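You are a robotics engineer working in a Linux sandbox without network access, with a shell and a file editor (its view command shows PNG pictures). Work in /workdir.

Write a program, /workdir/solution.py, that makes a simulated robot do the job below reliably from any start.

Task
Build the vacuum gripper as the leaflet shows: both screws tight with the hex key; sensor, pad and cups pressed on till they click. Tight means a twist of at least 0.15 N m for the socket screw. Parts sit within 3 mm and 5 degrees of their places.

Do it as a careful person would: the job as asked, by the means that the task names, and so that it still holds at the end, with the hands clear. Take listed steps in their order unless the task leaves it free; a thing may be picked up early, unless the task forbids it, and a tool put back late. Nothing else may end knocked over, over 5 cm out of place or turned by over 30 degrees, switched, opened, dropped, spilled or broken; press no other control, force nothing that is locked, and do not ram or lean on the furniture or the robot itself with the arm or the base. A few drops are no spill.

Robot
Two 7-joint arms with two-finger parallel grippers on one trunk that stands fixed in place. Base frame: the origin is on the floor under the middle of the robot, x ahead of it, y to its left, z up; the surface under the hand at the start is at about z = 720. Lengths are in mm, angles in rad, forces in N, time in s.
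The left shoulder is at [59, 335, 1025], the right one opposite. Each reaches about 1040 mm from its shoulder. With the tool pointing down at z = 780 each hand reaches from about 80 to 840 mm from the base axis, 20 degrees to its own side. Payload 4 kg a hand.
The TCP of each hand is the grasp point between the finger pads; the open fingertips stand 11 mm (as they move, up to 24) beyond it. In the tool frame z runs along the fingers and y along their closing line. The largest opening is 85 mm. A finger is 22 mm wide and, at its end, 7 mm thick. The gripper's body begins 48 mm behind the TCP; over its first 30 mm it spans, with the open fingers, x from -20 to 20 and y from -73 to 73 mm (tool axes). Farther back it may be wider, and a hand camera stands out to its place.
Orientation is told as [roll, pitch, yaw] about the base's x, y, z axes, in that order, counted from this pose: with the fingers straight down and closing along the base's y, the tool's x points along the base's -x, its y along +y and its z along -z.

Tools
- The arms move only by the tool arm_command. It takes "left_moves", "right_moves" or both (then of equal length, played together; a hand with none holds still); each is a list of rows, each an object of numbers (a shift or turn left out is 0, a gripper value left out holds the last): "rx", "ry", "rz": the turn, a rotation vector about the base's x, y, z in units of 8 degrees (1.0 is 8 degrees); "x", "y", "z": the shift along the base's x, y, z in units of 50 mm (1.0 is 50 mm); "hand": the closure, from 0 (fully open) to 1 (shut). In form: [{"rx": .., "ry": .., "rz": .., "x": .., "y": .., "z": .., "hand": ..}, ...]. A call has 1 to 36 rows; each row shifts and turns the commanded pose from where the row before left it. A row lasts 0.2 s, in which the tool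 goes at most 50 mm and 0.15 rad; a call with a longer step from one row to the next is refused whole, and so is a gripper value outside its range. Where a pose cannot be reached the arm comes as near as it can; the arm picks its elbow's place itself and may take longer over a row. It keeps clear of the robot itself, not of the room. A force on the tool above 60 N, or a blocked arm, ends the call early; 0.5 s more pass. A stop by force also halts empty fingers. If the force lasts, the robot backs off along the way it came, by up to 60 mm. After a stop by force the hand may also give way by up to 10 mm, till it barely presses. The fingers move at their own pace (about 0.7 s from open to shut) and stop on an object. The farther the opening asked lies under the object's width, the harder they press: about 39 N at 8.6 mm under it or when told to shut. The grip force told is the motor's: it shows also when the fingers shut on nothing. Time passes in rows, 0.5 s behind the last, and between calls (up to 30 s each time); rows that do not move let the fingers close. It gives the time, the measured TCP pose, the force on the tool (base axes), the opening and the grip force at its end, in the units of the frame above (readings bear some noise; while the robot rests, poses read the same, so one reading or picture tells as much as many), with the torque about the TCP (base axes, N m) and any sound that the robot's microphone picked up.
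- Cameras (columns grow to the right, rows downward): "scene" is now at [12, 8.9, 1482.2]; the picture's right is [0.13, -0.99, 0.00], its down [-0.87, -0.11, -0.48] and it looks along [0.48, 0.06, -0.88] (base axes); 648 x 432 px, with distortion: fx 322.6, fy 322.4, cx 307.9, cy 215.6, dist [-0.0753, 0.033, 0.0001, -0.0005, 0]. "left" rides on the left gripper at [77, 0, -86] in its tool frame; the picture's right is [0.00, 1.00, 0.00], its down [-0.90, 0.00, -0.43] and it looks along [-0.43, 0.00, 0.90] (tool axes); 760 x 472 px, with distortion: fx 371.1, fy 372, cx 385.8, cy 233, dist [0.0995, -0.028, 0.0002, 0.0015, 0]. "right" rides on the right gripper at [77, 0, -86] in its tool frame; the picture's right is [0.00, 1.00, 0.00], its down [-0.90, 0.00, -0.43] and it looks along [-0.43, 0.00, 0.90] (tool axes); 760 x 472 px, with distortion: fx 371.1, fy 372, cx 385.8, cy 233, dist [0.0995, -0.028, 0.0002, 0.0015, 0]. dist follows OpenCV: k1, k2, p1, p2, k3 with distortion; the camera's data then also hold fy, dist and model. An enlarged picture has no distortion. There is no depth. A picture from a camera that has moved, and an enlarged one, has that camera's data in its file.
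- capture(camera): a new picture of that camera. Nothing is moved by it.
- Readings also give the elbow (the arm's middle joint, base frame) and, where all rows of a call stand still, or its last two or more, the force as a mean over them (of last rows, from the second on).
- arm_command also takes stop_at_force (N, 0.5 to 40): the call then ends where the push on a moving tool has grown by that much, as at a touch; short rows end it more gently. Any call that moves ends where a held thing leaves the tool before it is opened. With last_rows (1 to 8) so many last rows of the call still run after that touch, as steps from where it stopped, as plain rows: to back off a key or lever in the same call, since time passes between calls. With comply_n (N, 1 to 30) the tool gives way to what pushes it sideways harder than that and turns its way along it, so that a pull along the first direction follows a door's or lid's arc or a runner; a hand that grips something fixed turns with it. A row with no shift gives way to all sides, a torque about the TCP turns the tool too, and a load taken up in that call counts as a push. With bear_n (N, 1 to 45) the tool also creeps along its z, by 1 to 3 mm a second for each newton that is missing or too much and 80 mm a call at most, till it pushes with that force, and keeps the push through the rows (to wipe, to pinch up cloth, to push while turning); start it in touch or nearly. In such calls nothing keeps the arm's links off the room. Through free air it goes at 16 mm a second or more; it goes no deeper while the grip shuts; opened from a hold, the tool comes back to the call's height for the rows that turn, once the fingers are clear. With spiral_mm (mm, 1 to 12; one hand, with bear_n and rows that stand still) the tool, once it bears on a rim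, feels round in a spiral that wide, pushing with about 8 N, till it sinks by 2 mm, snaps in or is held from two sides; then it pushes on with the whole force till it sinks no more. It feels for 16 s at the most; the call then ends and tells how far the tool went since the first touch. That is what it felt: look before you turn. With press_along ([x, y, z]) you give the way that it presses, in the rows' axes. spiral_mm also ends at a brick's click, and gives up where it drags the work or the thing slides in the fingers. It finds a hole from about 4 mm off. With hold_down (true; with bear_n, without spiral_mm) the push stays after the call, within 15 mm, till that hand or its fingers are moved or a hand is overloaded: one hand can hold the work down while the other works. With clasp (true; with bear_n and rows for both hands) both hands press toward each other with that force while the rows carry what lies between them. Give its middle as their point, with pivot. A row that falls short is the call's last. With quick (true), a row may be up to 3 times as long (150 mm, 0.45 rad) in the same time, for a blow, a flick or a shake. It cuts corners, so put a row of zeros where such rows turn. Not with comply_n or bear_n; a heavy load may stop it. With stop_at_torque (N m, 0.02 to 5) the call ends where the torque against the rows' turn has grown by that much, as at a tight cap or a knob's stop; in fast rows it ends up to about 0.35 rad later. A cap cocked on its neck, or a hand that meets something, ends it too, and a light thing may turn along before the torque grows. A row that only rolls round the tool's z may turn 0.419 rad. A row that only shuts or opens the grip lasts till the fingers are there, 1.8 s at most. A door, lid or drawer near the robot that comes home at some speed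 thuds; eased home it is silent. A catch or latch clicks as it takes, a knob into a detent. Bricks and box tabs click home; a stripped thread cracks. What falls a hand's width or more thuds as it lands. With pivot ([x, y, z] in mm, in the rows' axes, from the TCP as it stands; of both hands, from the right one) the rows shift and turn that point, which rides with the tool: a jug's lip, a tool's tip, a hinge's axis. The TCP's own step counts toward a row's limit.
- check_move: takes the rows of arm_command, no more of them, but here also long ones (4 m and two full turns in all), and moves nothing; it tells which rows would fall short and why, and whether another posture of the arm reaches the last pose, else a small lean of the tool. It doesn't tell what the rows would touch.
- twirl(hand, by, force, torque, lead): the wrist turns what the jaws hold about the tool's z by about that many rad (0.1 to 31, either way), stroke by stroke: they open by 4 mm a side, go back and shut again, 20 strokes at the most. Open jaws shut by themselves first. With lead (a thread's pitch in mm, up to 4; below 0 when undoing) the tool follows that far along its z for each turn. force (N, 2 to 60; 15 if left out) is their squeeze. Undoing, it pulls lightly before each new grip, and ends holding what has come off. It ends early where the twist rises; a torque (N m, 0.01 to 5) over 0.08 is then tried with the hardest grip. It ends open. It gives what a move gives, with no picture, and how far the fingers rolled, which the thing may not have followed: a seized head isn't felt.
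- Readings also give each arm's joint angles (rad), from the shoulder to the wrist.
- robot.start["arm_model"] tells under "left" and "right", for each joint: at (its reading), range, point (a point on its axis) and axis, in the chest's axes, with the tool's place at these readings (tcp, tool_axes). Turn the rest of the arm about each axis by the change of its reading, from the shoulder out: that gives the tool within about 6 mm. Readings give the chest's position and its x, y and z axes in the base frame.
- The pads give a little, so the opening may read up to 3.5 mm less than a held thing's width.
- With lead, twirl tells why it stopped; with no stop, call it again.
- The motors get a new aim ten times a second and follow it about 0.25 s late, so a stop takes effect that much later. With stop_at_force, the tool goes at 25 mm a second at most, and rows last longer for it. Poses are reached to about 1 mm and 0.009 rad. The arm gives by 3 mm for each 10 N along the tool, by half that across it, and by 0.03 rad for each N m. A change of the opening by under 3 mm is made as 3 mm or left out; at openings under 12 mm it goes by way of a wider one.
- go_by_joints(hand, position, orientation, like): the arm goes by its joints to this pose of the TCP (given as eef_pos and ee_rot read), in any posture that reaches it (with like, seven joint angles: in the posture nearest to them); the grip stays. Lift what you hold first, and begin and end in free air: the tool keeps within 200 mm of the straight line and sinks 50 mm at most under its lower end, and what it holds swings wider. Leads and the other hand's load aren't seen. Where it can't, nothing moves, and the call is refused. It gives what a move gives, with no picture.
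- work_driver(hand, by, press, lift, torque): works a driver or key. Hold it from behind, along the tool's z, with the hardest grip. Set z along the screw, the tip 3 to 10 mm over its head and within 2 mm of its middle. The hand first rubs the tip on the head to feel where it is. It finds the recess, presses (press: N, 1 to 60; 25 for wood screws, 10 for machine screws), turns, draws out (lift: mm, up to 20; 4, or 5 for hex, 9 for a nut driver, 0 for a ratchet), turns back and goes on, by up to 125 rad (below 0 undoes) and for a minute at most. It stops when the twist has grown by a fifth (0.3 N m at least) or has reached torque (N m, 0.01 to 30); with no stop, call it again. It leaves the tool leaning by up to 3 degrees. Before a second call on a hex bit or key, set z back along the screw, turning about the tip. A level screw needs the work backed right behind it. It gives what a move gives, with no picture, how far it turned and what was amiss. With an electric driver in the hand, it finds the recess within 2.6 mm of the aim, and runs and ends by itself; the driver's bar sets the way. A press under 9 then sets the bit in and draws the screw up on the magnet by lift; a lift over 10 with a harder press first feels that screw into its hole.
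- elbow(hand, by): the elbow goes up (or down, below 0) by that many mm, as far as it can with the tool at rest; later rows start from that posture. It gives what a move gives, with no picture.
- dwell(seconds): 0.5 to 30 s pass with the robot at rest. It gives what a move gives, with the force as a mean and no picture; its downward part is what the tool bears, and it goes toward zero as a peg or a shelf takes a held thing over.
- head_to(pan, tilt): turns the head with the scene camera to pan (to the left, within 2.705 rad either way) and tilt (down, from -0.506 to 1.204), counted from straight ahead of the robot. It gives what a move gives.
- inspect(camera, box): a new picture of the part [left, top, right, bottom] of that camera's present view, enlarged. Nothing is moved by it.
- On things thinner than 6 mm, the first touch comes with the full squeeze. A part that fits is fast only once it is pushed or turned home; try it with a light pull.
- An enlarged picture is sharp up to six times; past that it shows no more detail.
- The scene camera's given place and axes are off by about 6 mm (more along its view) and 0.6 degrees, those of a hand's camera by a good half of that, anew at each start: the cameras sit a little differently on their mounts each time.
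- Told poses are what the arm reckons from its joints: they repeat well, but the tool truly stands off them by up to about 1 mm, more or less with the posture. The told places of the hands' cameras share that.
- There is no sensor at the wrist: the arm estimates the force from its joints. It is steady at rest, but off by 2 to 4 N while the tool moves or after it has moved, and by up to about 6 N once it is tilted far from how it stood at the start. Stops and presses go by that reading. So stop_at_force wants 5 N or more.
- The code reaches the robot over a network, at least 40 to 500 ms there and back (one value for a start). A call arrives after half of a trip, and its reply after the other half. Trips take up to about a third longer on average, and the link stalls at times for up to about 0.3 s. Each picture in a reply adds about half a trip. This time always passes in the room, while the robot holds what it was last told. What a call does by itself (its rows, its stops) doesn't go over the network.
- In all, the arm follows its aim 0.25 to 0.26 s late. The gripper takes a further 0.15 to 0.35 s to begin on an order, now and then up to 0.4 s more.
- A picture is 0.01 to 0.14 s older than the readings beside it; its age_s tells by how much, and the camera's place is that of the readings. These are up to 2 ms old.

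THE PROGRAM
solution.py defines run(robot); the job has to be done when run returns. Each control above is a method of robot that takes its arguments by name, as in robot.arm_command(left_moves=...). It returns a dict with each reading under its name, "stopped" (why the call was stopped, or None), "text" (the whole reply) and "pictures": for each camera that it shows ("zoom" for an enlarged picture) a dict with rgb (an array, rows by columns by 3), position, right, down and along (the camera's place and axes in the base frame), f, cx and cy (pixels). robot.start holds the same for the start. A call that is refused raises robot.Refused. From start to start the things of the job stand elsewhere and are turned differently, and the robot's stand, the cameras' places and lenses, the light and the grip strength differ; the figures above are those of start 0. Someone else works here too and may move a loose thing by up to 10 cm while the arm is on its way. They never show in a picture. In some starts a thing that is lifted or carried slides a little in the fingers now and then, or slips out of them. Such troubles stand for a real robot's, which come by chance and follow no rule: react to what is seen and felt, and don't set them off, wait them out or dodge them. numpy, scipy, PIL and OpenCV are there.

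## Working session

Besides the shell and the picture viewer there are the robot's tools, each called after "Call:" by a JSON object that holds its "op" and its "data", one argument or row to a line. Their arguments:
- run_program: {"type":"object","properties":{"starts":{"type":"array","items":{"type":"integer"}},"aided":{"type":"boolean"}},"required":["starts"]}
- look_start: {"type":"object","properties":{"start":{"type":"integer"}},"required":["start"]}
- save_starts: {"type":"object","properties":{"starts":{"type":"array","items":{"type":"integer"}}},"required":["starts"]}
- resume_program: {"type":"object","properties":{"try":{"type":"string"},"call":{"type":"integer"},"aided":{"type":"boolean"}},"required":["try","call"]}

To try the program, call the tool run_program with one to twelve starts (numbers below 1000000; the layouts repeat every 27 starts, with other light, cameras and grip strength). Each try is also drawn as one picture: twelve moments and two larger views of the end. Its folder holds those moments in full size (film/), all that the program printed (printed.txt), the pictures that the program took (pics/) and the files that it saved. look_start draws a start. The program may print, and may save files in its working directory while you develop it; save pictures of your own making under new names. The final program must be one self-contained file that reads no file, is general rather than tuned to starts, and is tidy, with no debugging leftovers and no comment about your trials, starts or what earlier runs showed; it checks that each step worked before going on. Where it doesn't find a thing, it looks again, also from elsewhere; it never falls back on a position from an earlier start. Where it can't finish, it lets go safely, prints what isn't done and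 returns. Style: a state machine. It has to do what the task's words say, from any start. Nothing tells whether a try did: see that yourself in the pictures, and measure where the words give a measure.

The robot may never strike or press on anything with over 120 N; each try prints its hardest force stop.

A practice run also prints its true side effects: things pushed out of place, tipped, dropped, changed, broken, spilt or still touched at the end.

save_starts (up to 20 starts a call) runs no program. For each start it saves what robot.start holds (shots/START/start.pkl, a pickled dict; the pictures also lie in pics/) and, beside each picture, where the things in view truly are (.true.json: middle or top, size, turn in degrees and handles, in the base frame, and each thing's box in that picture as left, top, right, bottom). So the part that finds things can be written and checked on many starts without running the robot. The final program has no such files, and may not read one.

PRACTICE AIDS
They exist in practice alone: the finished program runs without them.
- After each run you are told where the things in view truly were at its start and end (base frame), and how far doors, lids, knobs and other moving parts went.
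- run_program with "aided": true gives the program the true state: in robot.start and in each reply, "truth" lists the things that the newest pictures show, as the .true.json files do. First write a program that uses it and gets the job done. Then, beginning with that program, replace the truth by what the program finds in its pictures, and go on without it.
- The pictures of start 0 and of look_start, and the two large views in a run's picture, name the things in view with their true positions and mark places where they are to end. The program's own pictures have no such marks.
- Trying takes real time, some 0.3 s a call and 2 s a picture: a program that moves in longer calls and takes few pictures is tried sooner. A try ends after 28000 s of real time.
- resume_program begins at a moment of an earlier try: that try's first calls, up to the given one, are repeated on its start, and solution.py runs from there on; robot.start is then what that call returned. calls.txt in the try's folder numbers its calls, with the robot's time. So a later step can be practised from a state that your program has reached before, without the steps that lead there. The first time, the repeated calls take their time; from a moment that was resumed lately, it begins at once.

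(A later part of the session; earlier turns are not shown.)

```bash
cd /workdir; cat src/i_plan.py src/j_seats.py
```

```text
# ---------------------------------------------------------------------------------------------
# Planning grips. A thing gets to its seat in one carry or, if it has to be turned over or to
# change hands, in several, between which it rests on the table.
# ---------------------------------------------------------------------------------------------

STANDOFF = 45.0
PLAY = 9.0
CARRY_COST = 3.0


def pitched(pitches, spins=(0.0,)):
    """Tool orientations that close across a thing's z."""
    return [turn(UP * spin) @ turn([0, pitch, 0]) @ DOWNWARD for spin in spins for pitch in pitches]


class Hold:
    """A pair of faces to hold a thing by, width apart, from z0 to z1 and reach to each side of its axis.

    tools are the tool orientations for it, squeeze is how far the jaws are told to close past the width.
    """

    def __init__(self, width, z0, z1, tools, squeeze=9.0, reach=0.0, least=3.5, cost=0.0):
        self.width, self.z0, self.z1, self.tools = width, z0, z1, tools
        self.squeeze, self.reach, self.least, self.cost = squeeze, reach, least, cost

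    def grips(self, shape):
        """Each way to lay the finger pads on the faces, as (tool pose in the thing's frame, cost, hold)."""
        tip, middle = fingertip(self.width), UP * (self.z0 + self.z1) / 2
        levels = np.linspace(self.z0, self.z1, 21)[:, None] * UP
        for R in self.tools:
            face = levels + np.linspace(-self.reach, self.reach, 9)[:, None, None] * np.cross(R[:, 1], UP)
            for bite, shift in itertools.product((0.5, 2, 3.5, 6, 10), (0,) if shape is PLATE else (0, -4.5, 4.5, -8, 8)):
                tool = Pose(middle + R @ (shift, 0, bite - tip), R)
                x, _, z = tool.local(face).transpose(2, 0, 1)
                covered = ((abs(x) < 10) & (z < tip - 0.7)).any(0).mean() * (self.z1 - self.z0)
                if covered >= self.least and hand_body(int(self.width) + 3).gap(tool.local(shape.skin)) > 0.3:
                    short = max(1 - covered / min(self.z1 - self.z0, 12), 0)
                    yield tool, self.cost + 5 * short ** 2 + (shift / 12) ** 2 + (max(5 - bite, 0) / 6) ** 2, self


ALL_ROUND = pitched(np.radians(np.arange(-171, 181, 9)))
NEAR_UPRIGHT = np.radians([-24, -16, -8, 0, 8, 16, 24])

HOLDS = {
    "gasket": [Hold(76, 0, 4, pitched(NEAR_UPRIGHT, (0, np.pi)), 3.5, 31, 1.5),
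               Hold(62, 0, 4, pitched(NEAR_UPRIGHT, (np.pi / 2, -np.pi / 2)), 3.5, 38, 1.5)],
    "plate": [Hold(18, 8, 18, pitched(NEAR_UPRIGHT, np.arange(24) * np.pi / 12))],
    "key": [Hold(16, 86, 106, pitched([0.0], (0, np.pi)), 16, 35),
            Hold(70, 86, 106, pitched(np.radians(np.arange(-63, 64, 9)), (np.pi / 2, -np.pi / 2)), 9, 6, cost=4)],
    "screw": [Hold(13, 22, 30, ALL_ROUND)],
    "sensor": [Hold(16, 12, 34, ALL_ROUND, least=5)],
    "pad": [Hold(52, 18, 27, ALL_ROUND), Hold(22, 0, 11, ALL_ROUND)],
    "spring": [Hold(14, 0, 16, ALL_ROUND, least=6)],
    "collar": [Hold(18, 0, 10, ALL_ROUND)],
    "cup": [Hold(20, 10, 18.7, ALL_ROUND, 4)]}

RESTING_TILTS = {"screw": (1.42, 1.75), "sensor": (1.57,), "pad": (0, 0.87, 1.35), "spring": (0, 1.57),
                 "collar": (0, 1.57), "cup": (0, 1.4, 1.75), "plate": (0,), "gasket": (0,), "key": ()}


class Grips:
    """Grips as arrays: tool poses in the thing's frame (p, R), their costs and their holds."""

    def __init__(self, grips):
        tools, costs, self.holds = zip(*grips)
        self.p, self.R = np.array([t.p for t in tools]), np.array([t.R for t in tools])
        self.cost = np.array(costs)
        self.attitudes, first, self.attitude = np.unique(self.R, return_index=True, return_inverse=True, axis=0)
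        self.attitude, self.attitude_p = self.attitude.ravel(), self.p[first]
        self.hull = np.array([Pose(p, R)(hand_hull(int(hold.width))) for p, R, hold in zip(self.p, self.R, self.holds)])


@lru_cache(None)
def hand_hull(width):
    """The corners of the hand that come lowest, however it leans."""
    solids = hand_solids(width)
    return np.vstack([solids[i].corners() for i in (0, 1, 4, 7, 8, 10)])


@lru_cache(None)
def grips_of(name):
    return Grips([grip for hold in HOLDS[name] for grip in hold.grips(KINDS[name].shape)])


def steps(way, step):
    """Points along a way that is given as shifts from its start, with the length gone at each."""
    corners = np.array([np.zeros(3), *way])
    lengths = np.r_[0, np.cumsum(np.linalg.norm(np.diff(corners, axis=0), axis=1))]
    gone = np.arange(step, lengths[-1] + step, step)
    return zip(np.stack([np.interp(gone, lengths, c) for c in corners.T], 1), gone)


def ways_out(shape, pose, obstacles):
    """Ways to lift a thing clear, as lists of shifts: straight up if that is free, else sideways first."""
    points = pose(shape.skin)
    start = min(obstacles.gap(points), 0.5)

    def free(way):
        return all(obstacles.gap(points + shift, 3) > min(start - 0.8 + 0.12 * gone, 1.8) for shift, gone in steps(way, 2.5))

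    if free([UP * STANDOFF]):
        return [[UP * STANDOFF]]
    for far in (5, 12, 22, 36):
        ways = [[UP * lift, UP * lift + far * side, UP * STANDOFF + far * side] for lift in (4, 8, 1.5) for side in RING[::3]]
        ways = [way for way in ways if free(way)]
        if ways:
            return ways[:6]
    return []


class Stop:
    """A pose at which one arm may take a thing up or let it go, with the cost of each grip there.

    The costs begin as lower bounds; resolve makes that of one grip true by testing for collisions.
    """

    def __init__(self, arm, kind, grips, pose, ways, room, extra=0.0):
        self.arm, self.grips, self.ways, self.room = arm, grips, ways, room
        level = turn(UP * np.arctan2(pose.axis[1], pose.axis[0])) @ turn([0, pose.tilt, 0])
        self.poses = [Pose(pose.p, R) for R in level @ turn(np.arange(24)[:, None] * UP * np.pi / 12)] if kind.round else [pose]
        frames = np.array([pose.R for pose in self.poses])
        R = frames[None] @ grips.attitudes[:, None]
        p = pose.p + np.einsum("sij,gj->gsi", frames, grips.attitude_p)
        lean = angle(R[..., 2], -UP)
        strain = (arm.strain(p, R) + arm.strain(p + 40 * UP, R)) / 2 + lean ** 2 + (np.maximum(lean - 0.85, 0) / 0.17) ** 2
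        lowest = pose.p[2] + (grips.hull @ frames[:, 2].T).min(1)
        self.costs = np.where(lowest > TABLE + room.floor_gap, strain[grips.attitude] + extra, np.inf)
        self.least = self.costs.min(1)
        self.way_of = {}

    def tool(self, grip, spin):
        return self.poses[spin] @ Pose(self.grips.p[grip], self.grips.R[grip])

    def resolve(self, grip):
        """Tells whether the grip's cost was true already."""
        before = self.least[grip]
        while True:
            spin = self.costs[grip].argmin()
            if (grip, spin) in self.way_of or np.isinf(self.costs[grip, spin]):
                self.least[grip] = self.costs[grip, spin]
                return self.least[grip] == before
            cost, self.way_of[grip, spin] = self.room.cost(self.tool(grip, spin), self.grips.holds[grip].width, self.ways)
            self.costs[grip, spin] += cost

    def visit(self, grip):
        spin = self.costs[grip].argmin()
        return Visit(self.arm, self.poses[spin], self.tool(grip, spin), self.grips.holds[grip], self.way_of[grip, spin])


Visit = namedtuple("Visit", "arm pose tool hold way")


class Room:
    """The room that one arm has for handling one thing; daring lets it go closer to what is in the way."""

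    def __init__(self, bench, arm, *but, daring=0.0):
        self.floors = Obstacles(bench.floors())
        self.hurdles = Obstacles(bench.hurdles(*but) + [arm.parked_other()])
        self.floor_gap, self.least_gap = 1.2 - daring / 4, 1.0 - daring

    def cost(self, tool, width, ways):
        """The cost of the hand's coming and going at this tool pose, and the way for it with the thing."""
        gap = clearance(self.hurdles, tool, width + PLAY, 7)
        if gap < self.least_gap or min(clearance(self.floors, tool, w, 3) for w in (width, width + PLAY)) < self.floor_gap:
            return np.inf, None
        for back in (10, 25, STANDOFF):
            gap = min(gap, clearance(self.hurdles, tool + -back * tool.axis, width + PLAY, 7))
        for way in ways if gap >= self.least_gap else []:
            if all(clearance(self.hurdles, tool + shift, width, 3) >= self.least_gap for shift, _ in steps(way, 15)):
                return ((7 - gap) / 3.5) ** 2, way
        return np.inf, None


def cheapest(starts, rests, ends):
    """The cheapest chain of at most three carries from a start to an end.

    starts and ends are lists of stops; each rest is a list with one stop for each arm.
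    Gives the chain's cost and its first carry, as the visits to take the thing and to leave it.
    """
    stops = [stop for rest in rests for stop in rest]
    grips = starts[0].grips
    while True:
        leaving, chains = starts, [[(0.0, [])] * len(starts)]
        best = (np.inf, None)
        for depth in range(3 if rests else 1):
            arrivals = carries(leaving, chains[-1], ends + stops, grips)
            best = min([best, *arrivals[:len(ends)]], key=lambda a: a[0])
            either = iter(arrivals[len(ends):])
            at_rests = [min([next(either) for _ in rest], key=lambda a: a[0]) for rest in rests]
            leaving = stops
            chains.append([chain for chain, rest in zip(at_rests, rests) for _ in rest])
        cost, chain = best
        if np.isinf(cost):
            return cost, None, None
        if all([stop.resolve(grip) for *pair, grip in chain for stop in pair]):
            first, second, grip = chain[0]
            return cost, first.visit(grip), second.visit(grip)


def carries(sources, chains, targets, grips):
    """For each target, the cheapest of the chains to the sources with one more carry added, as (cost, chain)."""
    found = {}
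    for arm in {stop.arm for stop in targets}:
        own = [i for i, stop in enumerate(sources) if stop.arm is arm]
        if own:
            costs = np.array([sources[i].least + chains[i][0] for i in own])
            found[arm] = costs.min(0) + grips.cost + CARRY_COST, np.array(own)[costs.argmin(0)]
    arrivals = []
    for target in targets:
        costs, source = found.get(target.arm, (np.inf, None))
        costs = costs + target.least
        grip = costs.argmin()
        if np.isinf(costs[grip]):
            arrivals.append((np.inf, None))
        else:
            arrivals.append((costs[grip], chains[source[grip]][1] + [(sources[source[grip]], target, grip)]))
    return arrivals


def resting_poses(bench, thing):
    """Poses in which the thing may be laid on free spots of the table."""
    shape, hurdles = thing.kind.shape, Obstacles(bench.hurdles(thing) + bench.fixed(BASES))
    poses = []
    for side in (-1, 1):
        places = bench.stand([(x, side * y, 6) for x in range(-290, -150, 20) for y in range(20, 330, 20)])
        free = [hurdles.gap(place[None], shape.radius + 85) - 0.1 * np.linalg.norm(place[:2] - (410, 90 * side)) for place in places]
        place = places[np.argmax(free)]
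        for tilt in RESTING_TILTS[thing.kind.name]:
            for R in yaws(np.pi / 6, first=turn([0, tilt, 0])) if tilt or not thing.kind.round else UPRIGHT:
                pose = Pose(place - R @ shape.middle, R)
                poses.append(pose + UP * (TABLE + 1.0 - pose(shape.skin)[:, 2].min()))
    return poses


def plan(bench, arms, thing, goals, ignored=(), daring=0.0):
    """The cost of bringing the thing to one of the goals, and the first carry for it.

    goals are pairs of a pose and an extra cost; with none, the thing is only to be laid aside.
    """
    kind, grips = thing.kind, grips_of(thing.kind.name)
    rooms = {arm: Room(bench, arm, thing, *ignored, daring=daring) for arm in arms}
    ways = ways_out(kind.shape, thing.pose, bench.obstacles(thing, *ignored)) or [[UP * STANDOFF]] * (daring > 0)

    def stops(pose, ways, extra=0.0):
        return [Stop(arm, kind, grips, pose, ways, rooms[arm], extra) for arm in arms]

    starts = stops(thing.pose, ways)
    ends = [stop for pose, extra in goals for stop in stops(pose, [[UP * STANDOFF]], extra)]
    direct = cheapest(starts, [], ends) if ends else (np.inf,)
    if direct[0] < 2 * CARRY_COST + 1.5:
        return direct
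    rests = [stops(pose, [[UP * STANDOFF]], 0.3 * pose.tilt * (not goals)) for pose in resting_poses(bench, thing)]
    return cheapest(starts, rests, ends) if ends else cheapest(starts, [], sum(rests, []))


def best_visit(bench, arm, thing, grips, goals, daring=0.0):
    """The best visit of this arm to one of the goals with one of these grips, or None."""
    room = Room(bench, arm, thing, daring=daring)
    stops = [Stop(arm, thing.kind, Grips(grips), pose, [[UP * STANDOFF]], room, extra) for pose, extra in goals]
    while True:
        stop = min(stops, key=lambda stop: stop.least.min())
        grip = stop.least.argmin()
        if np.isinf(stop.least[grip]):
            return None
        if stop.resolve(grip):
            return stop.visit(grip)


# ---------------------------------------------------------------------------------------------
# The seats, in the order of the leaflet
# ---------------------------------------------------------------------------------------------

PLATE_LEVEL = 49.2
SCREW_TRAVEL = 6.8


class Seat:
    """Where a thing belongs, in the frame of the mounted plate.

    entry is how far above its seat the thing first meets its pin or hole; drops are the heights
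    at which it may be let go, the best first; click tells that it has to be pressed home.
    """

    def __init__(self, kind, place, entry, drops, click=False):
        self.kind, self.place, self.entry, self.drops, self.click = KINDS[kind], place, entry, drops, click
        self.name = f"{kind} at ({place[0]:.0f}, {place[1]:.0f})" if any(place[:2]) else kind

    def pose(self, plate):
        return plate @ Pose(self.place)

    def goals(self, plate):
        """The poses in which the thing may be let go, with their extra costs."""
        shape = self.kind.shape
        alike = [Pose()]
        if self.kind.name in ("spring", "collar"):
            alike.append(Pose(2 * shape.middle, turn([np.pi, 0, 0])))
        if self.kind.name == "key":
            alike.append(Pose(R=turn(np.pi * UP)))
        return [((self.pose(plate) + UP * drop) @ way, 0.4 * i) for i, drop in enumerate(self.drops) for way in alike]


GASKET_SEAT = Seat("gasket", (0, 0, 45 - PLATE_LEVEL), 12, (4.5, 6.5))
PLATE_SEAT = Seat("plate", (0, 0, 0), 7.8, (0.5,))
SCREW_SEATS = [Seat("screw", (x, y, -7.2), 15.2, (1.5, 5, 8)) for x, y in SCREW_HOLES]
LATER_SEATS = ([Seat("sensor", (*SENSOR_HOLE, -4), 12, (1.5, 5), True), Seat("pad", (0, 0, 20), 8, (1,), True)]
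               + [Seat("spring", (x, y, 7.6), 33.4, (4, 10, 16)) for x, y in STEMS]
               + [Seat("collar", (x, y, 23.8), 17.2, (2, 7)) for x, y in STEMS]
               + [Seat("cup", (x, y, 34.3), 6.7, (1,), True) for x, y in STEMS])
KEY_SEAT = Seat("key", KEY_HOME.p - UP * PLATE_LEVEL, 33, (3,))
SEATS = [GASKET_SEAT, PLATE_SEAT, *SCREW_SEATS, *LATER_SEATS]
```

```bash
cd /workdir; cat src/k_hand.py
```

```text
# ---------------------------------------------------------------------------------------------
# A hand's skills
# ---------------------------------------------------------------------------------------------

CLUTTER = box(0, 0, 0, 28, 900, 900)
CALIBRATION_VIEWS = ((0, 0.45, 230, 0.4), (1.6, 0.35, 200, 0), (2.4, 0.3, 260, 0),
                     (0, 0.3, 230, -0.4), (-1.6, 0.35, 200, 0), (-2.4, 0.3, 260, 0))
PRESS_LIMIT = 52.0
TIGHT_TORQUE = 0.4


class Hand:
    """An arm with its camera.

    held is the thing in the fingers, grip its pose in the tool frame, hold the faces that it is held by.
    stand and plate are the poses of the stand and the mounted plate as this hand measures them.
    """

    def __init__(self, robot, name):
        self.arm = Arm(robot, name)
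        self.camera = Camera(self.arm)
        self.bench = self.other = self.stand = self.plate = None
        self.held = self.grip = self.hold = None
        self.parked = False

    # Moving about

    def park(self):
        if not self.parked:
            self.move(self.arm.parking, STROKE)
            self.parked = True

    def travel(self, goal, width=None):
        """Goes to the goal round all that is known to be in the way, once the other hand is parked."""
        self.other.park()
        self.parked = False
        self.move(goal, width)

    def move(self, goal, width):
        arm, start = self.arm, self.arm.pose
        route = [goal]
        if self.bench:
            obstacles = self.surroundings()
            ends = [(pose.p, self.gap(obstacles, pose, width or arm.opening)) for pose in (start, goal)]
            routes = [[goal]] + [[arm.within_reach(Pose((end.p[0] - back, end.p[1], max(end.p[2], TABLE + height)), end.R))
                                  for end in (start, goal)] + [goal]
                                 for back in (0, 70) for height in (90, 120, 160, 200, 250)]
            least = np.inf
            for candidate in routes:
                risk = self.risk(candidate, obstacles, ends, width or arm.opening, least)
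                least, route = min((least, route), (risk, candidate), key=lambda r: r[0])
                if least <= 0:
                    break
            if least > 18:
                raise Trouble("there is no free way")
        arm.go([(pose, 35 if self.held else 45) for pose in route], width)
        arm.raise_elbow()

    def surroundings(self):
        bench = self.bench
        return Obstacles(bench.hurdles(self.held) + bench.fixed([CLUTTER]) + [self.arm.parked_other()])

    def gap(self, obstacles, tool, width, most=25.0):
        gap = clearance(obstacles, tool, width, most)
        return min(gap, obstacles.gap((tool @ self.grip)(self.held.kind.shape.skin), most)) if self.held else gap

    def risk(self, route, obstacles, ends, width, enough):
        """How much nearer than wanted the route comes to an obstacle; near its ends it may come as near as they are."""
        risk = -1.0
        for a, b in zip([self.arm.pose] + route, route):
            for pose in self.arm.between(a, b, 20):
                wanted = min(24, *(gap - 2 + 0.2 * np.linalg.norm(pose.p - end) for end, gap in ends))
                risk = max(risk, wanted - self.gap(obstacles, pose, width))
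                if risk >= enough:
                    return risk
        return risk

    def back_off(self, distance=STANDOFF):
        pose = self.arm.pose
        self.arm.go([(pose + -distance * pose.axis, 15)])

    # Looking

    def calibrate(self, stand):
        """Finds the camera's error, the table's colour and the stand's pose; tells how well they fit."""
        arm, camera, aim = self.arm, self.camera, stand(UP * 40)
        views = []
        for twist, lean, distance, aside in CALIBRATION_VIEWS:
            R = arm.leaning(aim, lean, twist)
            pose = arm.within_reach(Pose(aim - R @ camera.mount(distance * unit([aside, -0.12, 1])), R), 725)
            self.travel(pose + UP * max(0, TABLE + 140 - pose.p[2]), STROKE)
            views.append(camera.shoot(aim, 150))
        camera.table = table_colour(views)
        self.stand, camera.error, share = calibrate(views, stand)
        self.plate = self.stand + UP * PLATE_LEVEL
        return share

    def observe(self, point, field, slant=0.5, distance=230, earlier=(), but=(), shrink=1):
        """Goes where the point can be seen, from another side than in the earlier views, and takes a picture."""
        sights = [s for s in sight_lines(slant) if all(angle(s, point - v.pose.p) > 1.2 * slant for v in earlier)]
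        screens, obstacles = Obstacles(self.bench.screens(*but)), self.surroundings()
        options = [(cost + 8 * screens.hide(point + 8 * RING[::6], point - farther * distance * sight).mean() + 3.5 * farther, pose)
                   for farther in (1, 1.2, 1.45)
                   for sight, (cost, pose) in zip(sights, self.camera.vantages(point, sights, farther * distance))]
        for cost, pose in sorted(options, key=lambda option: option[0]):
            if cost < 50 and self.gap(obstacles, pose, STROKE) > 24:
                self.travel(pose)
                return self.camera.shoot(point, field, shrink)
        raise Trouble("there is no place to look from")

    def locate(self, kind, place, *but):
        """The pose of a thing of this kind near the place, from two or three sides; None if there is none."""
        views = []
        for count in (1, 2, 3):
            views.append(self.observe(place, kind.field, earlier=views[-1:], but=but, shrink=kind.shrink))
            if count > 1:
                pose, value = recognise(kind, views, place, self.bench, *but)
                if value > kind.proof + 0.15 or value < kind.proof - 0.15:
                    break
        return pose if value > kind.proof else None

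    def refit(self, thing, pose, slack, frame=np.eye(3), views=None, but=()):
        """The thing's pose near the given one, from where the camera is or from these views, and its merit."""
        kind, place = thing.kind, pose(thing.kind.shape.middle)
        views = views or [self.camera.shoot(place, kind.field - 15, kind.shrink)]
        shots = kind.shots(views, place, self.bench.screens(thing, *but))
        pose = fit(kind.shape, pose, shots, [3.0] + SPANS, slack, frame)[0]
        return pose, merit(kind, pose, shots)

    def measure_grip(self):
        """Looks how the held thing lies in the fingers; tells how far it has slid."""
        arm, thing = self.arm, self.held
        arm.rest()
        if not self.grips_something():
            raise Dropped("the part is no longer in the fingers")
        tool, shape = arm.pose, thing.kind.shape
        before = tool @ self.grip
        view = self.camera.shoot(before(shape.middle), thing.kind.field - 15, thing.kind.shrink)
        slack = [1.5, 0.3, 1.5, 0.01, 0.06, 0.03 if thing.kind.name == "plate" else 0.005]
        pose, value = self.refit(thing, before, slack, tool.R, [view])
        if value < thing.kind.proof + 0.1:
            shots = thing.kind.shots([view], before(shape.middle), [])
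            lies = [turn(a * tool.R[:, 1]) @ before.R for a in np.arange(-0.8, 0.81, 0.1)]
            for _, guess in guesses(shape, shots, before(shape.middle), lies, 8, 8)[:4]:
                found = self.refit(thing, onto_fingers(guess, before, tool, view, shape), slack, tool.R, [view])
                pose, value = max((pose, value), (found[0], found[1] - 0.08), key=lambda f: f[1])
        if value > thing.kind.proof - 0.15:
            thing.pose, self.grip = pose, tool.inverse() @ pose
        else:
            thing.pose = before
        return np.linalg.norm(thing.pose(shape.skin) - before(shape.skin), axis=1).max()

    def measure_work(self):
        """Measures the mounted plate, or the stand while there is none, from where the camera is."""
        plate = next((thing for thing in self.bench.of_kind(KINDS["plate"]) if thing.seat), None)
        view = self.camera.shoot(self.plate(UP * 15), 170)
        if plate:
            pose, value = self.refit(plate, self.plate, [1.5, 1.5, 1, 0.003, 0.003, 0.02], views=[view])
            if value > 0.25:
                self.plate = plate.pose = pose
        else:
            screens = [s for thing in self.bench.things for s in thing.solids]
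            shot = Shot(view, self.stand.p, STAND.radius, screens=screens)
            pose, share, count = fit(STAND, self.stand, [shot], SPANS[1:], [0.7, 0.7, 0.5, 0, 0, 0.005])
            self.plate = (pose if share * count > 25 else self.stand) + UP * PLATE_LEVEL

    # Taking up and putting down

    def grips_something(self):
        hold = self.hold
        return self.arm.read("grip_force") > 2 and max(hold.width - 6, hold.width - hold.squeeze) - 0.5 < self.arm.opening < hold.width + 3

    def pick(self, thing, visit):
        """Grips the thing as planned, after a last look at it, and lifts it clear."""
        arm, hold = self.arm, visit.hold
        self.travel(visit.tool + -STANDOFF * visit.tool.axis, min(hold.width + PLAY, STROKE))
        tilts = 0.02 * (min(thing.pose.tilt, np.pi - thing.pose.tilt) > 0.01)
        pose, value = self.refit(thing, visit.pose, [2, 2, 0.5, tilts, tilts, 0.06])
        thing.sure = False
        if value < thing.kind.proof - 0.1 or np.linalg.norm(pose.p - visit.pose.p) > 4:
            raise Trouble(f"the {thing.kind.name} is not where it was")
        tool = pose @ visit.pose.inverse() @ visit.tool
        if arm.feel(tool, step=5) > 2.5:
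            self.back_off()
            raise Trouble(f"something is in the way of the fingers at the {thing.kind.name}")
        arm.settle(tool, 0.7)
        missed = tool.local(arm.pose.p) * [1, 0, 1]
        self.hold = hold
        arm.set_width(hold.width - hold.squeeze)
        arm.rest()
        if not self.grips_something():
            arm.set_width(hold.width + PLAY)
            self.back_off()
            raise Trouble(f"the fingers did not get the {thing.kind.name}")
        self.held, self.grip, thing.seat = thing, tool.inverse() @ pose + -missed, None
        arm.go([(tool + shift, 12) for shift in visit.way])

    def hover(self, goals, height):
        """Brings the held thing over the best of the goals, as it really lies in the fingers; gives the visit."""
        for _ in range(3):
            grips = [(self.grip.inverse(), 0.0, self.hold)]
            visits = (best_visit(self.bench, self.arm, self.held, grips, goals, daring) for daring in (0, 1.5))
            visit = next((visit for visit in visits if visit), None)
            if not visit:
                break
            self.travel(visit.tool + UP * height)
            if self.measure_grip() < 3:
                return visit
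        raise Trouble(f"the {self.held.kind.name} cannot be put there as it lies in the fingers")

    def let_go(self):
        thing, arm = self.held, self.arm
        thing.pose, thing.sure = arm.pose @ self.grip, False
        arm.set_width(self.hold.width + PLAY)
        self.held = None
        self.back_off()

    def lay_down(self, poses):
        """Lays the held thing on the table, in the best of these poses."""
        visit = self.hover([(pose, 0.0) for pose in poses], 35)
        self.arm.feel(visit.pose @ self.grip.inverse(), step=5)
        self.let_go()

    def insert(self, seat):
        """Puts the held thing on its pins or in its hole, and lets go."""
        arm = self.arm
        frame = self.stand + UP * PLATE_LEVEL if seat is KEY_SEAT else self.plate
        visit = self.hover(seat.goals(frame), seat.entry - seat.drops[0] + 22)
        depth = seat.entry - (visit.pose(seat.kind.shape.middle) - seat.pose(frame)(seat.kind.shape.middle))[2]
        for attempt in range(3):
            if attempt:
                arm.go([(arm.pose + UP * 22, 10)])
                self.measure_grip()
            if seat is not KEY_SEAT:
                self.measure_work()
            tool = (frame if seat is KEY_SEAT else self.plate) @ frame.inverse() @ visit.pose @ self.grip.inverse()
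            above = tool + UP * (depth + 3)
            if arm.feel(above, step=5) > 2:
                continue
            arm.settle(above, 0.35)
            short = arm.feel(tool, step=3 if depth < 15 else 5)
            if short > max(depth - 5, 2.5):
                self.wriggle()
                short = arm.pose.p[2] - tool.p[2]
            if short <= max(depth - 5, 2.5):
                self.let_go()
                return
        arm.go([(arm.pose + UP * 30, 10)])
        raise Trouble(f"the {seat.kind.name} does not go into its place")

    def wriggle(self):
        """Feels round for the hole with a light push."""
        self.arm.play([{}] * 3, bear_n=8, spiral_mm=4, press_along=[0, 0, -1])

    # Pressing and screwing

    def pressing_pose(self, thing, seat):
        """The cost and the tool pose for laying the shut fingertips on top of the thing."""
        top = seat.pose(self.plate)(UP * (thing.kind.shape.height + 1))
        tips = np.array([(11 * a, 7 * b, fingertip(0)) for a, b in CORNERS])
        hurdles, options = Obstacles(self.bench.hurdles(thing)), [(np.inf, None)]
        for lean, twist in itertools.product(np.arange(0, 0.45, 0.05), np.arange(-4, 5) * np.pi / 8):
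            R = self.arm.leaning(top, lean, twist)
            lowest = np.average(tips, 0, np.exp(-(tips @ R[2]) / 0.4))
            pose = Pose(top - R @ lowest, R)
            if clearance(hurdles, pose, 0, 4) > 3:
                options.append((self.arm.strain(pose.p + 15 * UP, R) + (lean / 0.12) ** 2, pose))
        return min(options, key=lambda option: option[0])

    def press(self, tool):
        """Presses down with the shut fingertips, in small steps, till there is a click; tells if there was one."""
        arm = self.arm
        self.travel(tool + UP * 25, 0.0)
        arm.rest()
        arm.feel(tool + UP * 5, step=5)
        arm.settle(tool + UP * 5)
        arm.rest()
        idle, pushed, arm.sounds = arm.force, np.zeros(3), ""
        if arm.feel(tool + -4 * UP, step=2.5) > 0.8:
            for _ in range(12):
                arm.rest()
                load = arm.force - idle
                if "snap" in arm.sounds or load[2] > PRESS_LIMIT - 4:
                    break
                # Under load the arm gives way sideways too, which would jam the part: the steps make up for it.
                step = np.array([*(0.22 * load[:2]), -min(2.2, 0.3 * (PRESS_LIMIT - load[2]))])
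                pushed += step
                if arm.play([dict(zip("xyz", map(float, step / 50)))]):
                    pushed[:] = 0
                    break
        arm.play([dict(zip("xyz", map(float, shift / 50))) for shift in (-pushed, 12 * UP, 25 * UP)])
        return "snap" in arm.sounds

    def drive(self, seat):
        """Turns the screw in with the held key till it is tight."""
        arm = self.arm
        tip = seat.pose(self.plate)(UP * (SCREW.height + 6))

        def over_screw(height):
            for lean in np.arange(0, 0.2, 0.004):
                R = arm.leaning(tip, lean)
                tool = Pose(tip - R @ self.grip.p, R)
                if np.linalg.norm(tool.p - WRIST_TO_TCP * tool.axis - arm.shoulder) < 730:
                    break
            return tool + -height * tool.axis

        self.travel(arm.within_reach(over_screw(45), 729))
        self.measure_grip()
        if np.hypot(*self.grip.p[:2]) > 3:
            raise Trouble("the key has slid in the fingers")
        if arm.feel(over_screw(0), step=5) > 3:
            self.back_off()
            raise Trouble("the key met something over the screw")
        for _ in range(8):
            arm.rest()
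            if arm.pose.axis[2] > over_screw(0).axis[2] + 3e-4 or arm.off(Pose(over_screw(0).p, arm.pose.R)) > 1:
                arm.settle(over_screw(0))
            arm.call("work_driver", hand=arm.name, by=90, press=10, lift=5, torque=TIGHT_TORQUE)
            if "twist has" in arm.reply["text"]:
                break
        tight = "twist has" in arm.reply["text"]
        self.back_off(35)
        return tight


def onto_fingers(guess, before, tool, view, shape):
    """A guess at a held thing's pose, slid along the line of sight to where it is nearest to its last pose."""
    middle = guess(shape.middle)
    ray = unit(middle - view.pose.p)
    shift = (before(shape.middle) - middle) @ ray * ray
    shift -= (middle + shift - before(shape.middle)) @ tool.R[:, 1] * tool.R[:, 1]
    return guess + shift
```

```bash
cd /workdir; cat src/l_job.py; cat dat.py gather.py mont.py
```

```text
# ---------------------------------------------------------------------------------------------
# The job
# ---------------------------------------------------------------------------------------------

TROUBLES_PER_STEP = 10
KEY_GRIPS = [(Pose((0, 0, KEY.height - 24 + fingertip(16)), R), 0.0, HOLDS["key"][0]) for R in HOLDS["key"][0].tools]


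class Job:
    """The state machine. Each state is a method that gives the next state, or None at the end."""

    def __init__(self, robot):
        self.robot = robot
        self.left, self.right = self.hands = Hand(robot, "left"), Hand(robot, "right")
        self.left.other, self.right.other = self.right, self.left
        self.bench = None
        self.done, self.tight = {}, set()
        self.seat = self.thing = self.take = self.leave = None
        self.troubles = self.searches = 0
        self.inspections = 0

    def run(self):
        state = self.find_bench
        while state:
            try:
                state = state()
            except (Trouble, self.robot.Refused) as trouble:
                print(f"{state.__name__}: {trouble}")
                self.troubles += 1
                self.dropped = isinstance(trouble, Dropped)
                if self.troubles > TROUBLES_PER_STEP + 3:
                    state = self.report
                elif self.troubles > TROUBLES_PER_STEP:
                    state = self.finish
                else:
                    state = self.recover

    # What the states share

    @property
    def arms(self):
        return [hand.arm for hand in self.hands]

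    def hand_of(self, arm):
        return self.left if arm is self.left.arm else self.right

    def hand_for(self, place):
        """The hand that is at work if the place is not far over on the other side, else the one on that side."""
        return max(self.hands, key=lambda hand: hand.arm.side * place[1] + (0 if hand.parked else 140))

    def missing(self, kind):
        return sum(seat.kind is kind for seat in SEATS + [KEY_SEAT]) - len(self.bench.of_kind(kind))

    def scan(self, points, slant):
        """Takes pictures till all these points of the table have been seen."""
        views = []
        screens = Obstacles(self.bench.screens())
        for hand in sorted(self.hands, key=lambda hand: hand.parked):
            mine = np.array([self.hand_for(p) is hand or not hand.other.parked and hand.parked for p in points], bool)
            while mine.any():
                open_ = points[mine]
                first = open_[(open_[:, 1] * hand.arm.side + 0.1 * abs(open_[:, 0] - hand.arm.pose.p[0]) * -1).argmax()]
                near = open_[np.linalg.norm(open_ - first, axis=1) < 120]
                aim = near[(np.linalg.norm(near[:, None] - open_, axis=2) < 115).sum(1).argmax()]
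                view = hand.observe(aim, 220, slant, 300)
                seen = (view.inside(view.project(points), 25) & ~Obstacles(view.hand).hide(points, view.pose.p)
                        & ~screens.hide(points, view.pose.p)) | (np.linalg.norm(points - aim, axis=1) < 70)
                points, mine = points[~seen], mine[~seen]
                views.append(view)
        return views

    def search(self, kinds, around=None, radius=np.inf, thorough=False):
        """Looks over the table, or round a place, and adds the missing things of these kinds that it finds."""
        bench = self.bench
        points = bench.stand([(x, y, 15) for x in range(-345, 256, 30) for y in range(-525, 526, 30)])
        if around is not None:
            points = points[np.linalg.norm((points - around)[:, :2], axis=1) < radius]
        points = points[[not Obstacles(bench.sheet(0)).hide(p[None], p + 600 * UP)[0] for p in points]]
        views = self.scan(points, 0.55 if thorough else 0.25)
        for kind in kinds:
            places = [place for value, place in sightings(kind, views, bench, thorough)[:self.missing(kind) + 3]
                      if value > kind.proof - (0.3 if thorough else 0.15)] if self.missing(kind) else []
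            while places and self.missing(kind):
                likely = places[:self.missing(kind)]
                place = places.pop(int(np.argmin([self.hand_for(place).parked for place in likely])))
                pose = self.hand_for(place).locate(kind, place)
                if pose and all(np.linalg.norm(pose(kind.shape.middle) - thing.middle) > 8 for thing in bench.of_kind(kind)):
                    bench.things.append(Thing(kind, pose))

    def make_sure(self, thing):
        """Finds a thing again that may have moved, or forgets it if it is not near where it was."""
        pose = self.hand_for(thing.middle).locate(thing.kind, thing.middle, thing)
        if pose:
            thing.pose, thing.sure = pose, True
        else:
            self.bench.things.remove(thing)
            self.search([thing.kind], thing.middle, 140)

    def errand(self, things, goals):
        """Plans the next carry of one of the things, or of a thing that is in their way."""
        bench, best = self.bench, (np.inf,)
        for thing in things:
            best = min(best, (*plan(bench, self.arms, thing, goals), thing), key=lambda b: b[0])
            if best[0] < CARRY_COST + 2.5:
                break
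        if np.isinf(best[0]):
            best = self.unblock(things[0], goals)
        if np.isinf(best[0]):
            things[0].sure = False
            raise Trouble(f"no grip is found for the {things[0].kind.name}")
        _, self.take, self.leave, self.thing = best
        return self.pick

    def unblock(self, thing, goals):
        """A carry that frees the thing of a neighbour, else one that passes closer to what is in the way."""
        bench = self.bench
        near = sorted((other for other in bench.things if other is not thing and not other.seat
                       and np.linalg.norm(other.middle - thing.middle) < 70 + other.kind.shape.radius + thing.kind.shape.radius),
                      key=lambda other: np.linalg.norm(other.middle - thing.middle))
        for count in range(1, len(near) + 1):
            if np.isfinite(plan(bench, self.arms, thing, goals, near[:count])[0]):
                aside = plan(bench, self.arms, near[count - 1], [])
                if np.isfinite(aside[0]):
                    return *aside, near[count - 1]
        for daring in (1.5, 3.5):
            best = plan(bench, self.arms, thing, goals, daring=daring)
            if np.isfinite(best[0]):
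                break
        return *best, thing

    def will_be_shut_in(self, thing):
        """Whether the thing will be much harder to take up once the steps before its own are done."""
        if np.linalg.norm(thing.middle - self.bench.stand.p) > 150:
            return False
        earlier = list(itertools.takewhile(lambda seat: seat.kind is not thing.kind, SEATS))
        later = Bench(self.bench.stand, self.bench.leaflet)
        later.things = [other for other in self.bench.things if all(other.kind is not seat.kind for seat in earlier)]
        now = plan(later, self.arms, thing, [])[0]
        later.things += [Thing(seat.kind, seat.pose(self.right.plate)) for seat in earlier]
        return plan(later, self.arms, thing, [])[0] > now + 2.5

    def sits_right(self, hand, thing, seat, views=None, sunk=0.0):
        """Whether the pictures show the thing in its seat; sunk is how far below that it is expected."""
        kind, wanted = thing.kind, seat.pose(hand.plate) + -sunk * UP
        pose, value = hand.refit(thing, wanted, [0.8, 0.8, 2, 0.02, 0.02, 0.02], views=views)
        return value > kind.proof - 0.1 and np.linalg.norm(pose(kind.shape.middle) - wanted(kind.shape.middle)) < 2.8

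    # The states

    def find_bench(self):
        for hand in self.hands:
            hand.park()
        self.left.arm.rest()
        view = View(self.robot.inspect(camera="scene", box=[0, 0, *self.robot.start["pictures"]["scene"]["rgb"].shape[1::-1]])["pictures"]["zoom"])
        stand = find_stand(view)
        leaflet, share = find_leaflet(view, stand)
        if share < 0.5:
            raise Trouble("the bench is not recognised")
        self.bench = self.left.bench = self.right.bench = Bench(stand, leaflet)
        self.bench.things.append(Thing(KEY_SEAT.kind, stand @ KEY_HOME))
        return self.calibrate

    def calibrate(self):
        for hand in (self.right, self.left):
            if hand.calibrate(self.bench.stand) < 0.55:
                raise Trouble(f"the stand is not recognised by the {hand.arm.name} camera")
            self.bench.stand = hand.stand
        key = self.bench.things[0]
        key.pose, key.seat = self.right.stand @ KEY_HOME, KEY_SEAT
        return self.survey

    def survey(self):
        self.search(KINDS.values())
        return self.choose

    def choose(self):
        """Decides what is to be done next."""
        bench = self.bench
        unsure = [thing for thing in bench.things if not thing.sure]
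        if unsure:
            self.make_sure(unsure[0])
            return self.choose
        key = next(iter(bench.of_kind(KEY_SEAT.kind)), None)
        self.seat = next((seat for seat in SEATS if seat not in self.done), None) if key and key.seat else KEY_SEAT
        if self.seat not in (KEY_SEAT, GASKET_SEAT, PLATE_SEAT, *SCREW_SEATS) and len(self.tight) < len(SCREW_SEATS):
            return self.fetch_key
        if not self.seat:
            return self.inspect
        if self.seat is PLATE_SEAT:
            for thing in bench.things:
                if not thing.seat and thing.kind is not PLATE_SEAT.kind and self.will_be_shut_in(thing):
                    return self.errand([thing], [])
        things = [thing for thing in bench.of_kind(self.seat.kind) if not thing.seat]
        if not things:
            return self.look_again
        place = self.seat.pose(self.right.plate).p
        things.sort(key=lambda thing: np.linalg.norm(thing.middle - place))
        return self.errand(things, self.seat.goals(self.right.plate))

    def look_again(self):
        """Searches round the stand, then the whole table, from ever other sides."""
        self.searches += 1
        if self.searches > 4:
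            print(f"no {self.seat.kind.name} is found")
            return self.finish
        radius = 200 if self.searches == 1 else np.inf
        self.search([self.seat.kind], self.bench.stand.p, radius, thorough=self.searches != 2)
        return self.choose

    def pick(self):
        self.hand_of(self.take.arm).pick(self.thing, self.take)
        at_seat = np.linalg.norm((self.leave.pose.p - self.seat.pose(self.right.plate).p)[:2]) < 1
        return self.insert if at_seat and self.thing.kind is self.seat.kind else self.lay_down

    def lay_down(self):
        self.hand_of(self.take.arm).lay_down([self.leave.pose])
        return self.choose

    def insert(self):
        hand = self.hand_of(self.take.arm)
        hand.arm.sounds = ""
        hand.insert(self.seat)
        return self.check

    def check(self):
        """Looks whether the thing has come to its seat."""
        hand, thing, seat = self.hand_of(self.take.arm), self.thing, self.seat
        thing.pose = seat.pose(hand.plate)
        views = None
        for _ in range(3):
            if self.sits_right(hand, thing, seat, views):
                thing.sure, thing.seat = True, seat
                return self.press if seat.click and "snap" not in hand.arm.sounds else self.tick_off
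            views = [hand.observe(thing.middle, thing.kind.field, earlier=views or (), but=[thing], shrink=thing.kind.shrink)]
        raise Trouble(f"the {seat.name} does not sit right")

    def press(self):
        poses = [(*hand.pressing_pose(self.thing, self.seat), hand) for hand in self.hands]
        _, tool, hand = min(poses, key=lambda p: p[0] + 1.5 * p[2].parked)
        if not tool or not hand.press(tool):
            raise Trouble(f"the {self.seat.name} did not click")
        return self.tick_off

    def tick_off(self):
        if self.seat is not KEY_SEAT:
            self.done[self.seat] = self.thing
            self.troubles = self.searches = 0
        return self.choose

    def fetch_key(self):
        hand, bench = self.right, self.bench
        self.thing, self.seat = bench.of_kind(KEY_SEAT.kind)[0], KEY_SEAT
        hand.observe(hand.plate(UP * 15), 170)
        hand.measure_work()
        self.take = best_visit(bench, hand.arm, self.thing, KEY_GRIPS, [(self.thing.pose, 0.0)])
        if not self.take:
            raise Trouble("the key cannot be reached")
        hand.pick(self.thing, self.take)
        return self.tighten

    def tighten(self):
        for seat in SCREW_SEATS:
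            if seat not in self.tight:
                if not self.right.drive(seat):
                    raise Trouble(f"the {seat.name} does not get tight")
                self.tight.add(seat)
                self.done[seat].pose += -SCREW_TRAVEL * UP
        return self.insert

    def inspect(self):
        """A last look at all the mounted things."""
        hand, views = self.hand_for(self.bench.stand.p), []
        for _ in range(2):
            views.append(hand.observe(hand.plate(UP * 25), 170, 0.6, earlier=views))
        for seat, thing in self.done.items():
            self.sits_right(hand, thing, seat, views, SCREW_TRAVEL * (seat in self.tight))
        return self.finish

    def recover(self):
        """Frees the hands after a trouble."""
        if not self.bench:
            return self.find_bench
        for hand in self.hands:
            if hand.held and (self.dropped or not hand.grips_something()):
                thing, hand.held = hand.held, None
                thing.pose = hand.arm.pose @ hand.grip
                self.bench.things.remove(thing)
                hand.back_off()
                self.search([thing.kind], thing.middle, 140)
            elif hand.held and hand.held.kind is KEY_SEAT.kind:
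                self.seat = KEY_SEAT
                return self.insert
            elif hand.held:
                hand.lay_down(resting_poses(self.bench, hand.held))
        if not (self.left.stand and self.right.stand):
            return self.calibrate
        if self.thing and self.thing.seat and self.thing.seat.click and self.thing.seat not in self.done:
            return self.press
        return self.choose

    def finish(self):
        for hand in self.hands:
            if hand.held:
                hand.lay_down(resting_poses(self.bench, hand.held))
            hand.park()
        return self.report

    def report(self):
        open_ = [seat.name for seat in SEATS if seat not in self.done]
        open_ += [f"tightening the {seat.name}" for seat in SCREW_SEATS if seat not in self.tight]
        print("Not done: " + ", ".join(open_) if open_ else "The gripper is built.")


def run(robot):
    Job(robot).run()
import os
os.environ['OMP_NUM_THREADS']='1'
import glob,pickle,numpy as np,cv2
from mont import mont
def load(k):
    f=sorted(glob.glob(f'/workdir/runs/01[3-5]_start{k}/data.pkl'))[-1]; D=pickle.load(open(f,'rb'))
    return D
def pic(p):
    q=dict(p); q['rgb']=cv2.imdecode(p['png'],1); return q
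import json,time
for _f in sorted(glob.glob('/workdir/src/*.py')): exec(compile(open(_f).read(),_f,'exec'))
K=[0,1,2,3,4,5,6,7,8,9,10,13,15,17,19]
def mkview(p,err=np.zeros(6),shrink=1,table=np.full(3,100.)):
    hand=[s.moved(Pose(*p['tool'])) for s in hand_solids(round(p['opening']))[:8]] if 'tool' in p else []
    return View(pic(p),err,hand,shrink,table)
def draw(view,shape,pose,blind=None,im=None,col=(0,255,255),gam=0.7,up=1):
    if im is None: im=cv2.resize((255*(view.rgb[...,::-1]/255)**gam).astype(np.uint8),None,fx=up,fy=up,interpolation=cv2.INTER_CUBIC)
    if shape is not None:
        for u in Shot(view,pose.p,shape.radius).edges(shape,pose)[1]:
            u=(u+0.5)*up-0.5; cv2.circle(im,(int(u[0]*16),int(u[1]*16)),14,col,-1,cv2.LINE_AA,4)
    return im
def txt(im,s,sc=0.6): cv2.putText(im,s,(3,int(24*sc)),0,sc,(0,255,255),1 if sc<0.8 else 2); return im
CAL=pickle.load(open('/workdir/cal.pkl','rb')) if os.path.exists('/workdir/cal.pkl') else None
def views(D,k,sel,shrink=1): return [mkview(p,CAL[k][p['hand']][2],shrink) for p in D['shots'] if p['hand']!='scene' and sel(p)]
def standpose(k,h): return Pose(*CAL[k][h][:2])
NAMES={'suction cup':'cup','guide collar':'collar','cell sensor':'sensor','flange gasket':'gasket','lifting pad':'pad','socket screw':'screw','stem spring':'spring','gripper plate':'plate'}
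def tableref(D,k,h):
    V=views(D,k,lambda p:p['hand']==h and p['tag'][0]=='cal',4); px=np.vstack([v.soft.reshape(-1,3) for v in V])
    a=np.log((px[:,0]+6)/(px[:,1]+6)); b=np.log((px[:,2]+6)/(px[:,1]+6)); return np.median(px[(a<np.percentile(a,30))],0)
def pairs(D,k,name,shrink=2):
    P=[p for p in D['shots'] if p['tag'][0]=='part' and NAMES[p['tag'][1]['name']]==name]
    for a,b in zip(P[::2],P[1::2]): yield a['tag'][1],a['hand'],[mkview(p,CAL[k][p['hand']][2],shrink,REF[k,p['hand']]) for p in (a,b)]

if os.path.exists('/workdir/ref.pkl'): REF=pickle.load(open('/workdir/ref.pkl','rb'))
else:
    REF={(k,h):tableref(D,k,h) for k in K for D in [load(k)] for h in('left','right')}; pickle.dump(REF,open('/workdir/ref.pkl','wb'))
def fixed(k,h):
    S=Pose(CAL[k][h][0]); tall=[s.moved(S) for s in STAND.solids[1:]+[RACK,SOCKET]]
    return tall,tall+[s.moved(S) for s in BASES+FITTINGS+[box(0,0,-50,0,900,900)]]
import os
os.environ['OMP_NUM_THREADS']='1'
for f in ('a_geometry','b_hand','d_arm','e_view'): exec(open(f'/workdir/src/{f}.py').read())
import pickle,time
FIX=[(0,215,110,100),(0,-200,110,70),(0,0,50,60),(-20,-375,23,75)]
def layout(v):
    res=3.; xs=np.arange(250,1050,res); ys=np.arange(-800,800,res)
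    X,Y=np.meshgrid(xs,ys,indexing='ij')
    im=sample(v.rgb,v.project(np.stack([X,Y,0*X+724],-1)))+5
    t=np.log(im[...,0])-0.5*np.log(im[...,1]*im[...,2])
    f=np.clip((t-np.percentile(t,25))/0.4,0,1).astype(np.float32)
    u,w=np.meshgrid(np.arange(-180,181,res),np.arange(-510,511,res),indexing='ij')
    d=np.min([np.maximum(abs(u-x)-hx,abs(w-y)-hy) for x,y,hx,hy in FIX],0)
    T=(-np.clip(d/3,-1,1)*(abs(d)<18)).astype(np.float32); T[T<0]*=-T[T>0].sum()/T[T<0].sum()
    s=cv2.matchTemplate(f,T,cv2.TM_CCORR); i,j=np.unravel_index(s.argmax(),s.shape)
    return np.array([xs[i]+180,ys[j]+510,720])
def run(robot):
    t0=time.time(); shots=[]; raw=robot.inspect; tag=[None]
    class R:
        start=robot.start
        def __getattr__(s,k): return getattr(robot,k)
        def inspect(s,**kw):
            r=raw(**kw); p=dict(r['pictures']['zoom']); p['png']=cv2.imencode('.png',p.pop('rgb'))[1]; p['tag']=tag[0]; p['hand']=kw['camera']
            if kw['camera']!='scene': a=arms[kw['camera']]; p['tool']=(a.pose.p,a.pose.R); p['opening']=a.opening; p['q']=a.read('joint angles')
            shots.append(p); return r
    rb=R(); arms={n:Arm(rb,n) for n in('left','right')}; cams={n:Camera(a) for n,a in arms.items()}
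    def park(a):
        p=np.array([470,340*a.side,1010.]); a.go([(Pose(p,a.leaning(p)),45)]); a.raise_elbow()
    for a in arms.values(): park(a)
    tag[0]=('scene',); v=View(rb.inspect(camera='scene',box=[0,0,648,432])['pictures']['zoom'])
    S=layout(v); print('stand',S)
    c=v.project(S+[100,0,0]); b=np.clip([c[0]-200,c[1]-150,c[0]+200,c[1]+117],0,[648,432,648,432]); rb.inspect(camera='scene',box=[int(x) for x in b])
    W=Obstacles([s.moved(Pose(S)) for s in [box(0,0,-50,40,900,900),box(0,0,0,62,50,60),box(-20,-420,0,112,38,14),Solid(Pose((150+129,50,153),turn([0,0.7,0])),(3,240,200))]])
    def clear(P): return W.gap(P(np.vstack(hand_skin(85))),25)>=25
    def view(n,pt,sights,dists,field,t,extra=lambda s:0):
        a=arms[n]; L=[(c+extra(s)+k*0.7,P,s) for k,d in enumerate(dists) for (c,P),s in zip(cams[n].vantages(pt,sights,d),sights)]
        for c,P,s in sorted(L,key=lambda x:x[0]):
            if c<50 and clear(P): break
        else: print('no view',n,t); return None
        z=max(a.pose.p[2],P.p[2]); legs=[(P,45)]
        if any(not W.gap(q(np.vstack(hand_skin(85))),15)>=15 for q in a.between(a.pose,P,25)):
            legs=[(a.within_reach(Pose([*a.pose.p[:2],900],a.pose.R)),45),(a.within_reach(Pose([*P.p[:2],900],P.R)),45),(P,45)]
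        try: a.go(legs)
        except Trouble as e: print(e,t,np.round(P.p),a.pose.p,a.read('joint angles'))
        a.raise_elbow(); tag[0]=t; cams[n].shoot(pt,field)
        if c>6: print('cost',round(c,1),t)
        return s
    T=robot.start['truth']
    for n in ('left','right'):
        a=arms[n]; pt=S+[0,0,40]
        for tw,lean,d in ((0,0.45,230),(1.6,0.35,200),(2.4,0.3,260),(-1.6,0.35,200),(-2.4,0.3,260)):
            R_=a.leaning(pt,lean,tw); M=cams[n].mount
            P=Pose(pt-R_@M((0,-0.12*d,d)),R_)
            if not np.isfinite(a.strain(P.p,P.R)) : print('cal strain',n,tw); P=a.within_reach(P,725)
            P=P+UP*max(0,860-P.p[2])
            try: a.go([(P,45)])
            except Trouble as e: print(e,tw,np.round(P.p),a.pose.p,a.read('joint angles'))
            tag[0]=('cal',); cams[n].shoot(pt,150)
        ys=(0,220,440) if n=='left' else (-220,-440)
        for k,y in enumerate(ys):
            for x in (90,-80,-250)[::1 if k%2==0 else -1]:
                view(n,S+[x,y,0],[-UP]+sight_lines(0.2)+sight_lines(0.4),(300,350),220,('survey',x,y),lambda s:15*(1+s[2]))
        mine=[t for t in T if (t['centre'][1]>0)==(n=='left')]
        while mine:
            t=min(mine,key=lambda t:np.linalg.norm(a.pose.p[:2]-t['centre'][:2])); mine.remove(t); pt=np.array(t['centre'])
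            field={'gripper plate':190,'flange gasket':130,'lifting pad':100}.get(t['name'],64)
            occ=lambda q: 8*np.mean(box(S[0],S[1],749,778,31,38).hides(pt+RING[::6]*10,pt-q*240))
            s=view(n,pt,sight_lines(0.5),(230,270,320),field,('part',t),occ)
            if s is not None: view(n,pt,[q for q in sight_lines(0.5) if angle(q,s)>0.62],(230,270,320),field,('part',t),occ)
        if n=='right':
            pt=S+[-20,-420,100]; s=view(n,pt,sight_lines(0.5),(230,270),130,('key',)); view(n,pt,[q for q in sight_lines(0.5) if angle(q,s)>0.62],(230,270),130,('key',))
        a.go([(a.within_reach(Pose([*a.pose.p[:2],max(900,a.pose.p[2])],a.pose.R)),45)]); park(a)
    pickle.dump(dict(S=S,shots=shots,truth=T),open('data.pkl','wb'))
    print('pics',len(shots),'sim',a.reply['time_s'],'real',round(time.time()-t0),'at',time.strftime('%X',time.gmtime(t0)))
import sys, cv2, numpy as np
def mont(files, out, cols=2, scale=1.0, label=True):
    ims=[cv2.imread(f) if isinstance(f,str) else f for f in files]
    ims=[cv2.resize(i,None,fx=scale,fy=scale,interpolation=cv2.INTER_AREA if scale<1 else cv2.INTER_CUBIC) for i in ims]
    h=max(i.shape[0] for i in ims); w=max(i.shape[1] for i in ims)
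    rows=(len(ims)+cols-1)//cols
    M=np.zeros((rows*h,cols*w,3),np.uint8)
    for k,i in enumerate(ims):
        M[k//cols*h:k//cols*h+i.shape[0],k%cols*w:k%cols*w+i.shape[1]]=i
        if label and isinstance(files[k],str):
            cv2.putText(M,'/'.join(files[k].split('/')[-3:]).replace('pics/','').replace('.png',''),(k%cols*w+3,k//cols*h+12),cv2.FONT_HERSHEY_SIMPLEX,0.4,(0,255,255),1)
    cv2.imwrite(out,M)
if __name__=='__main__':
    mont(sys.argv[4:],sys.argv[1],int(sys.argv[2]),float(sys.argv[3]))
```

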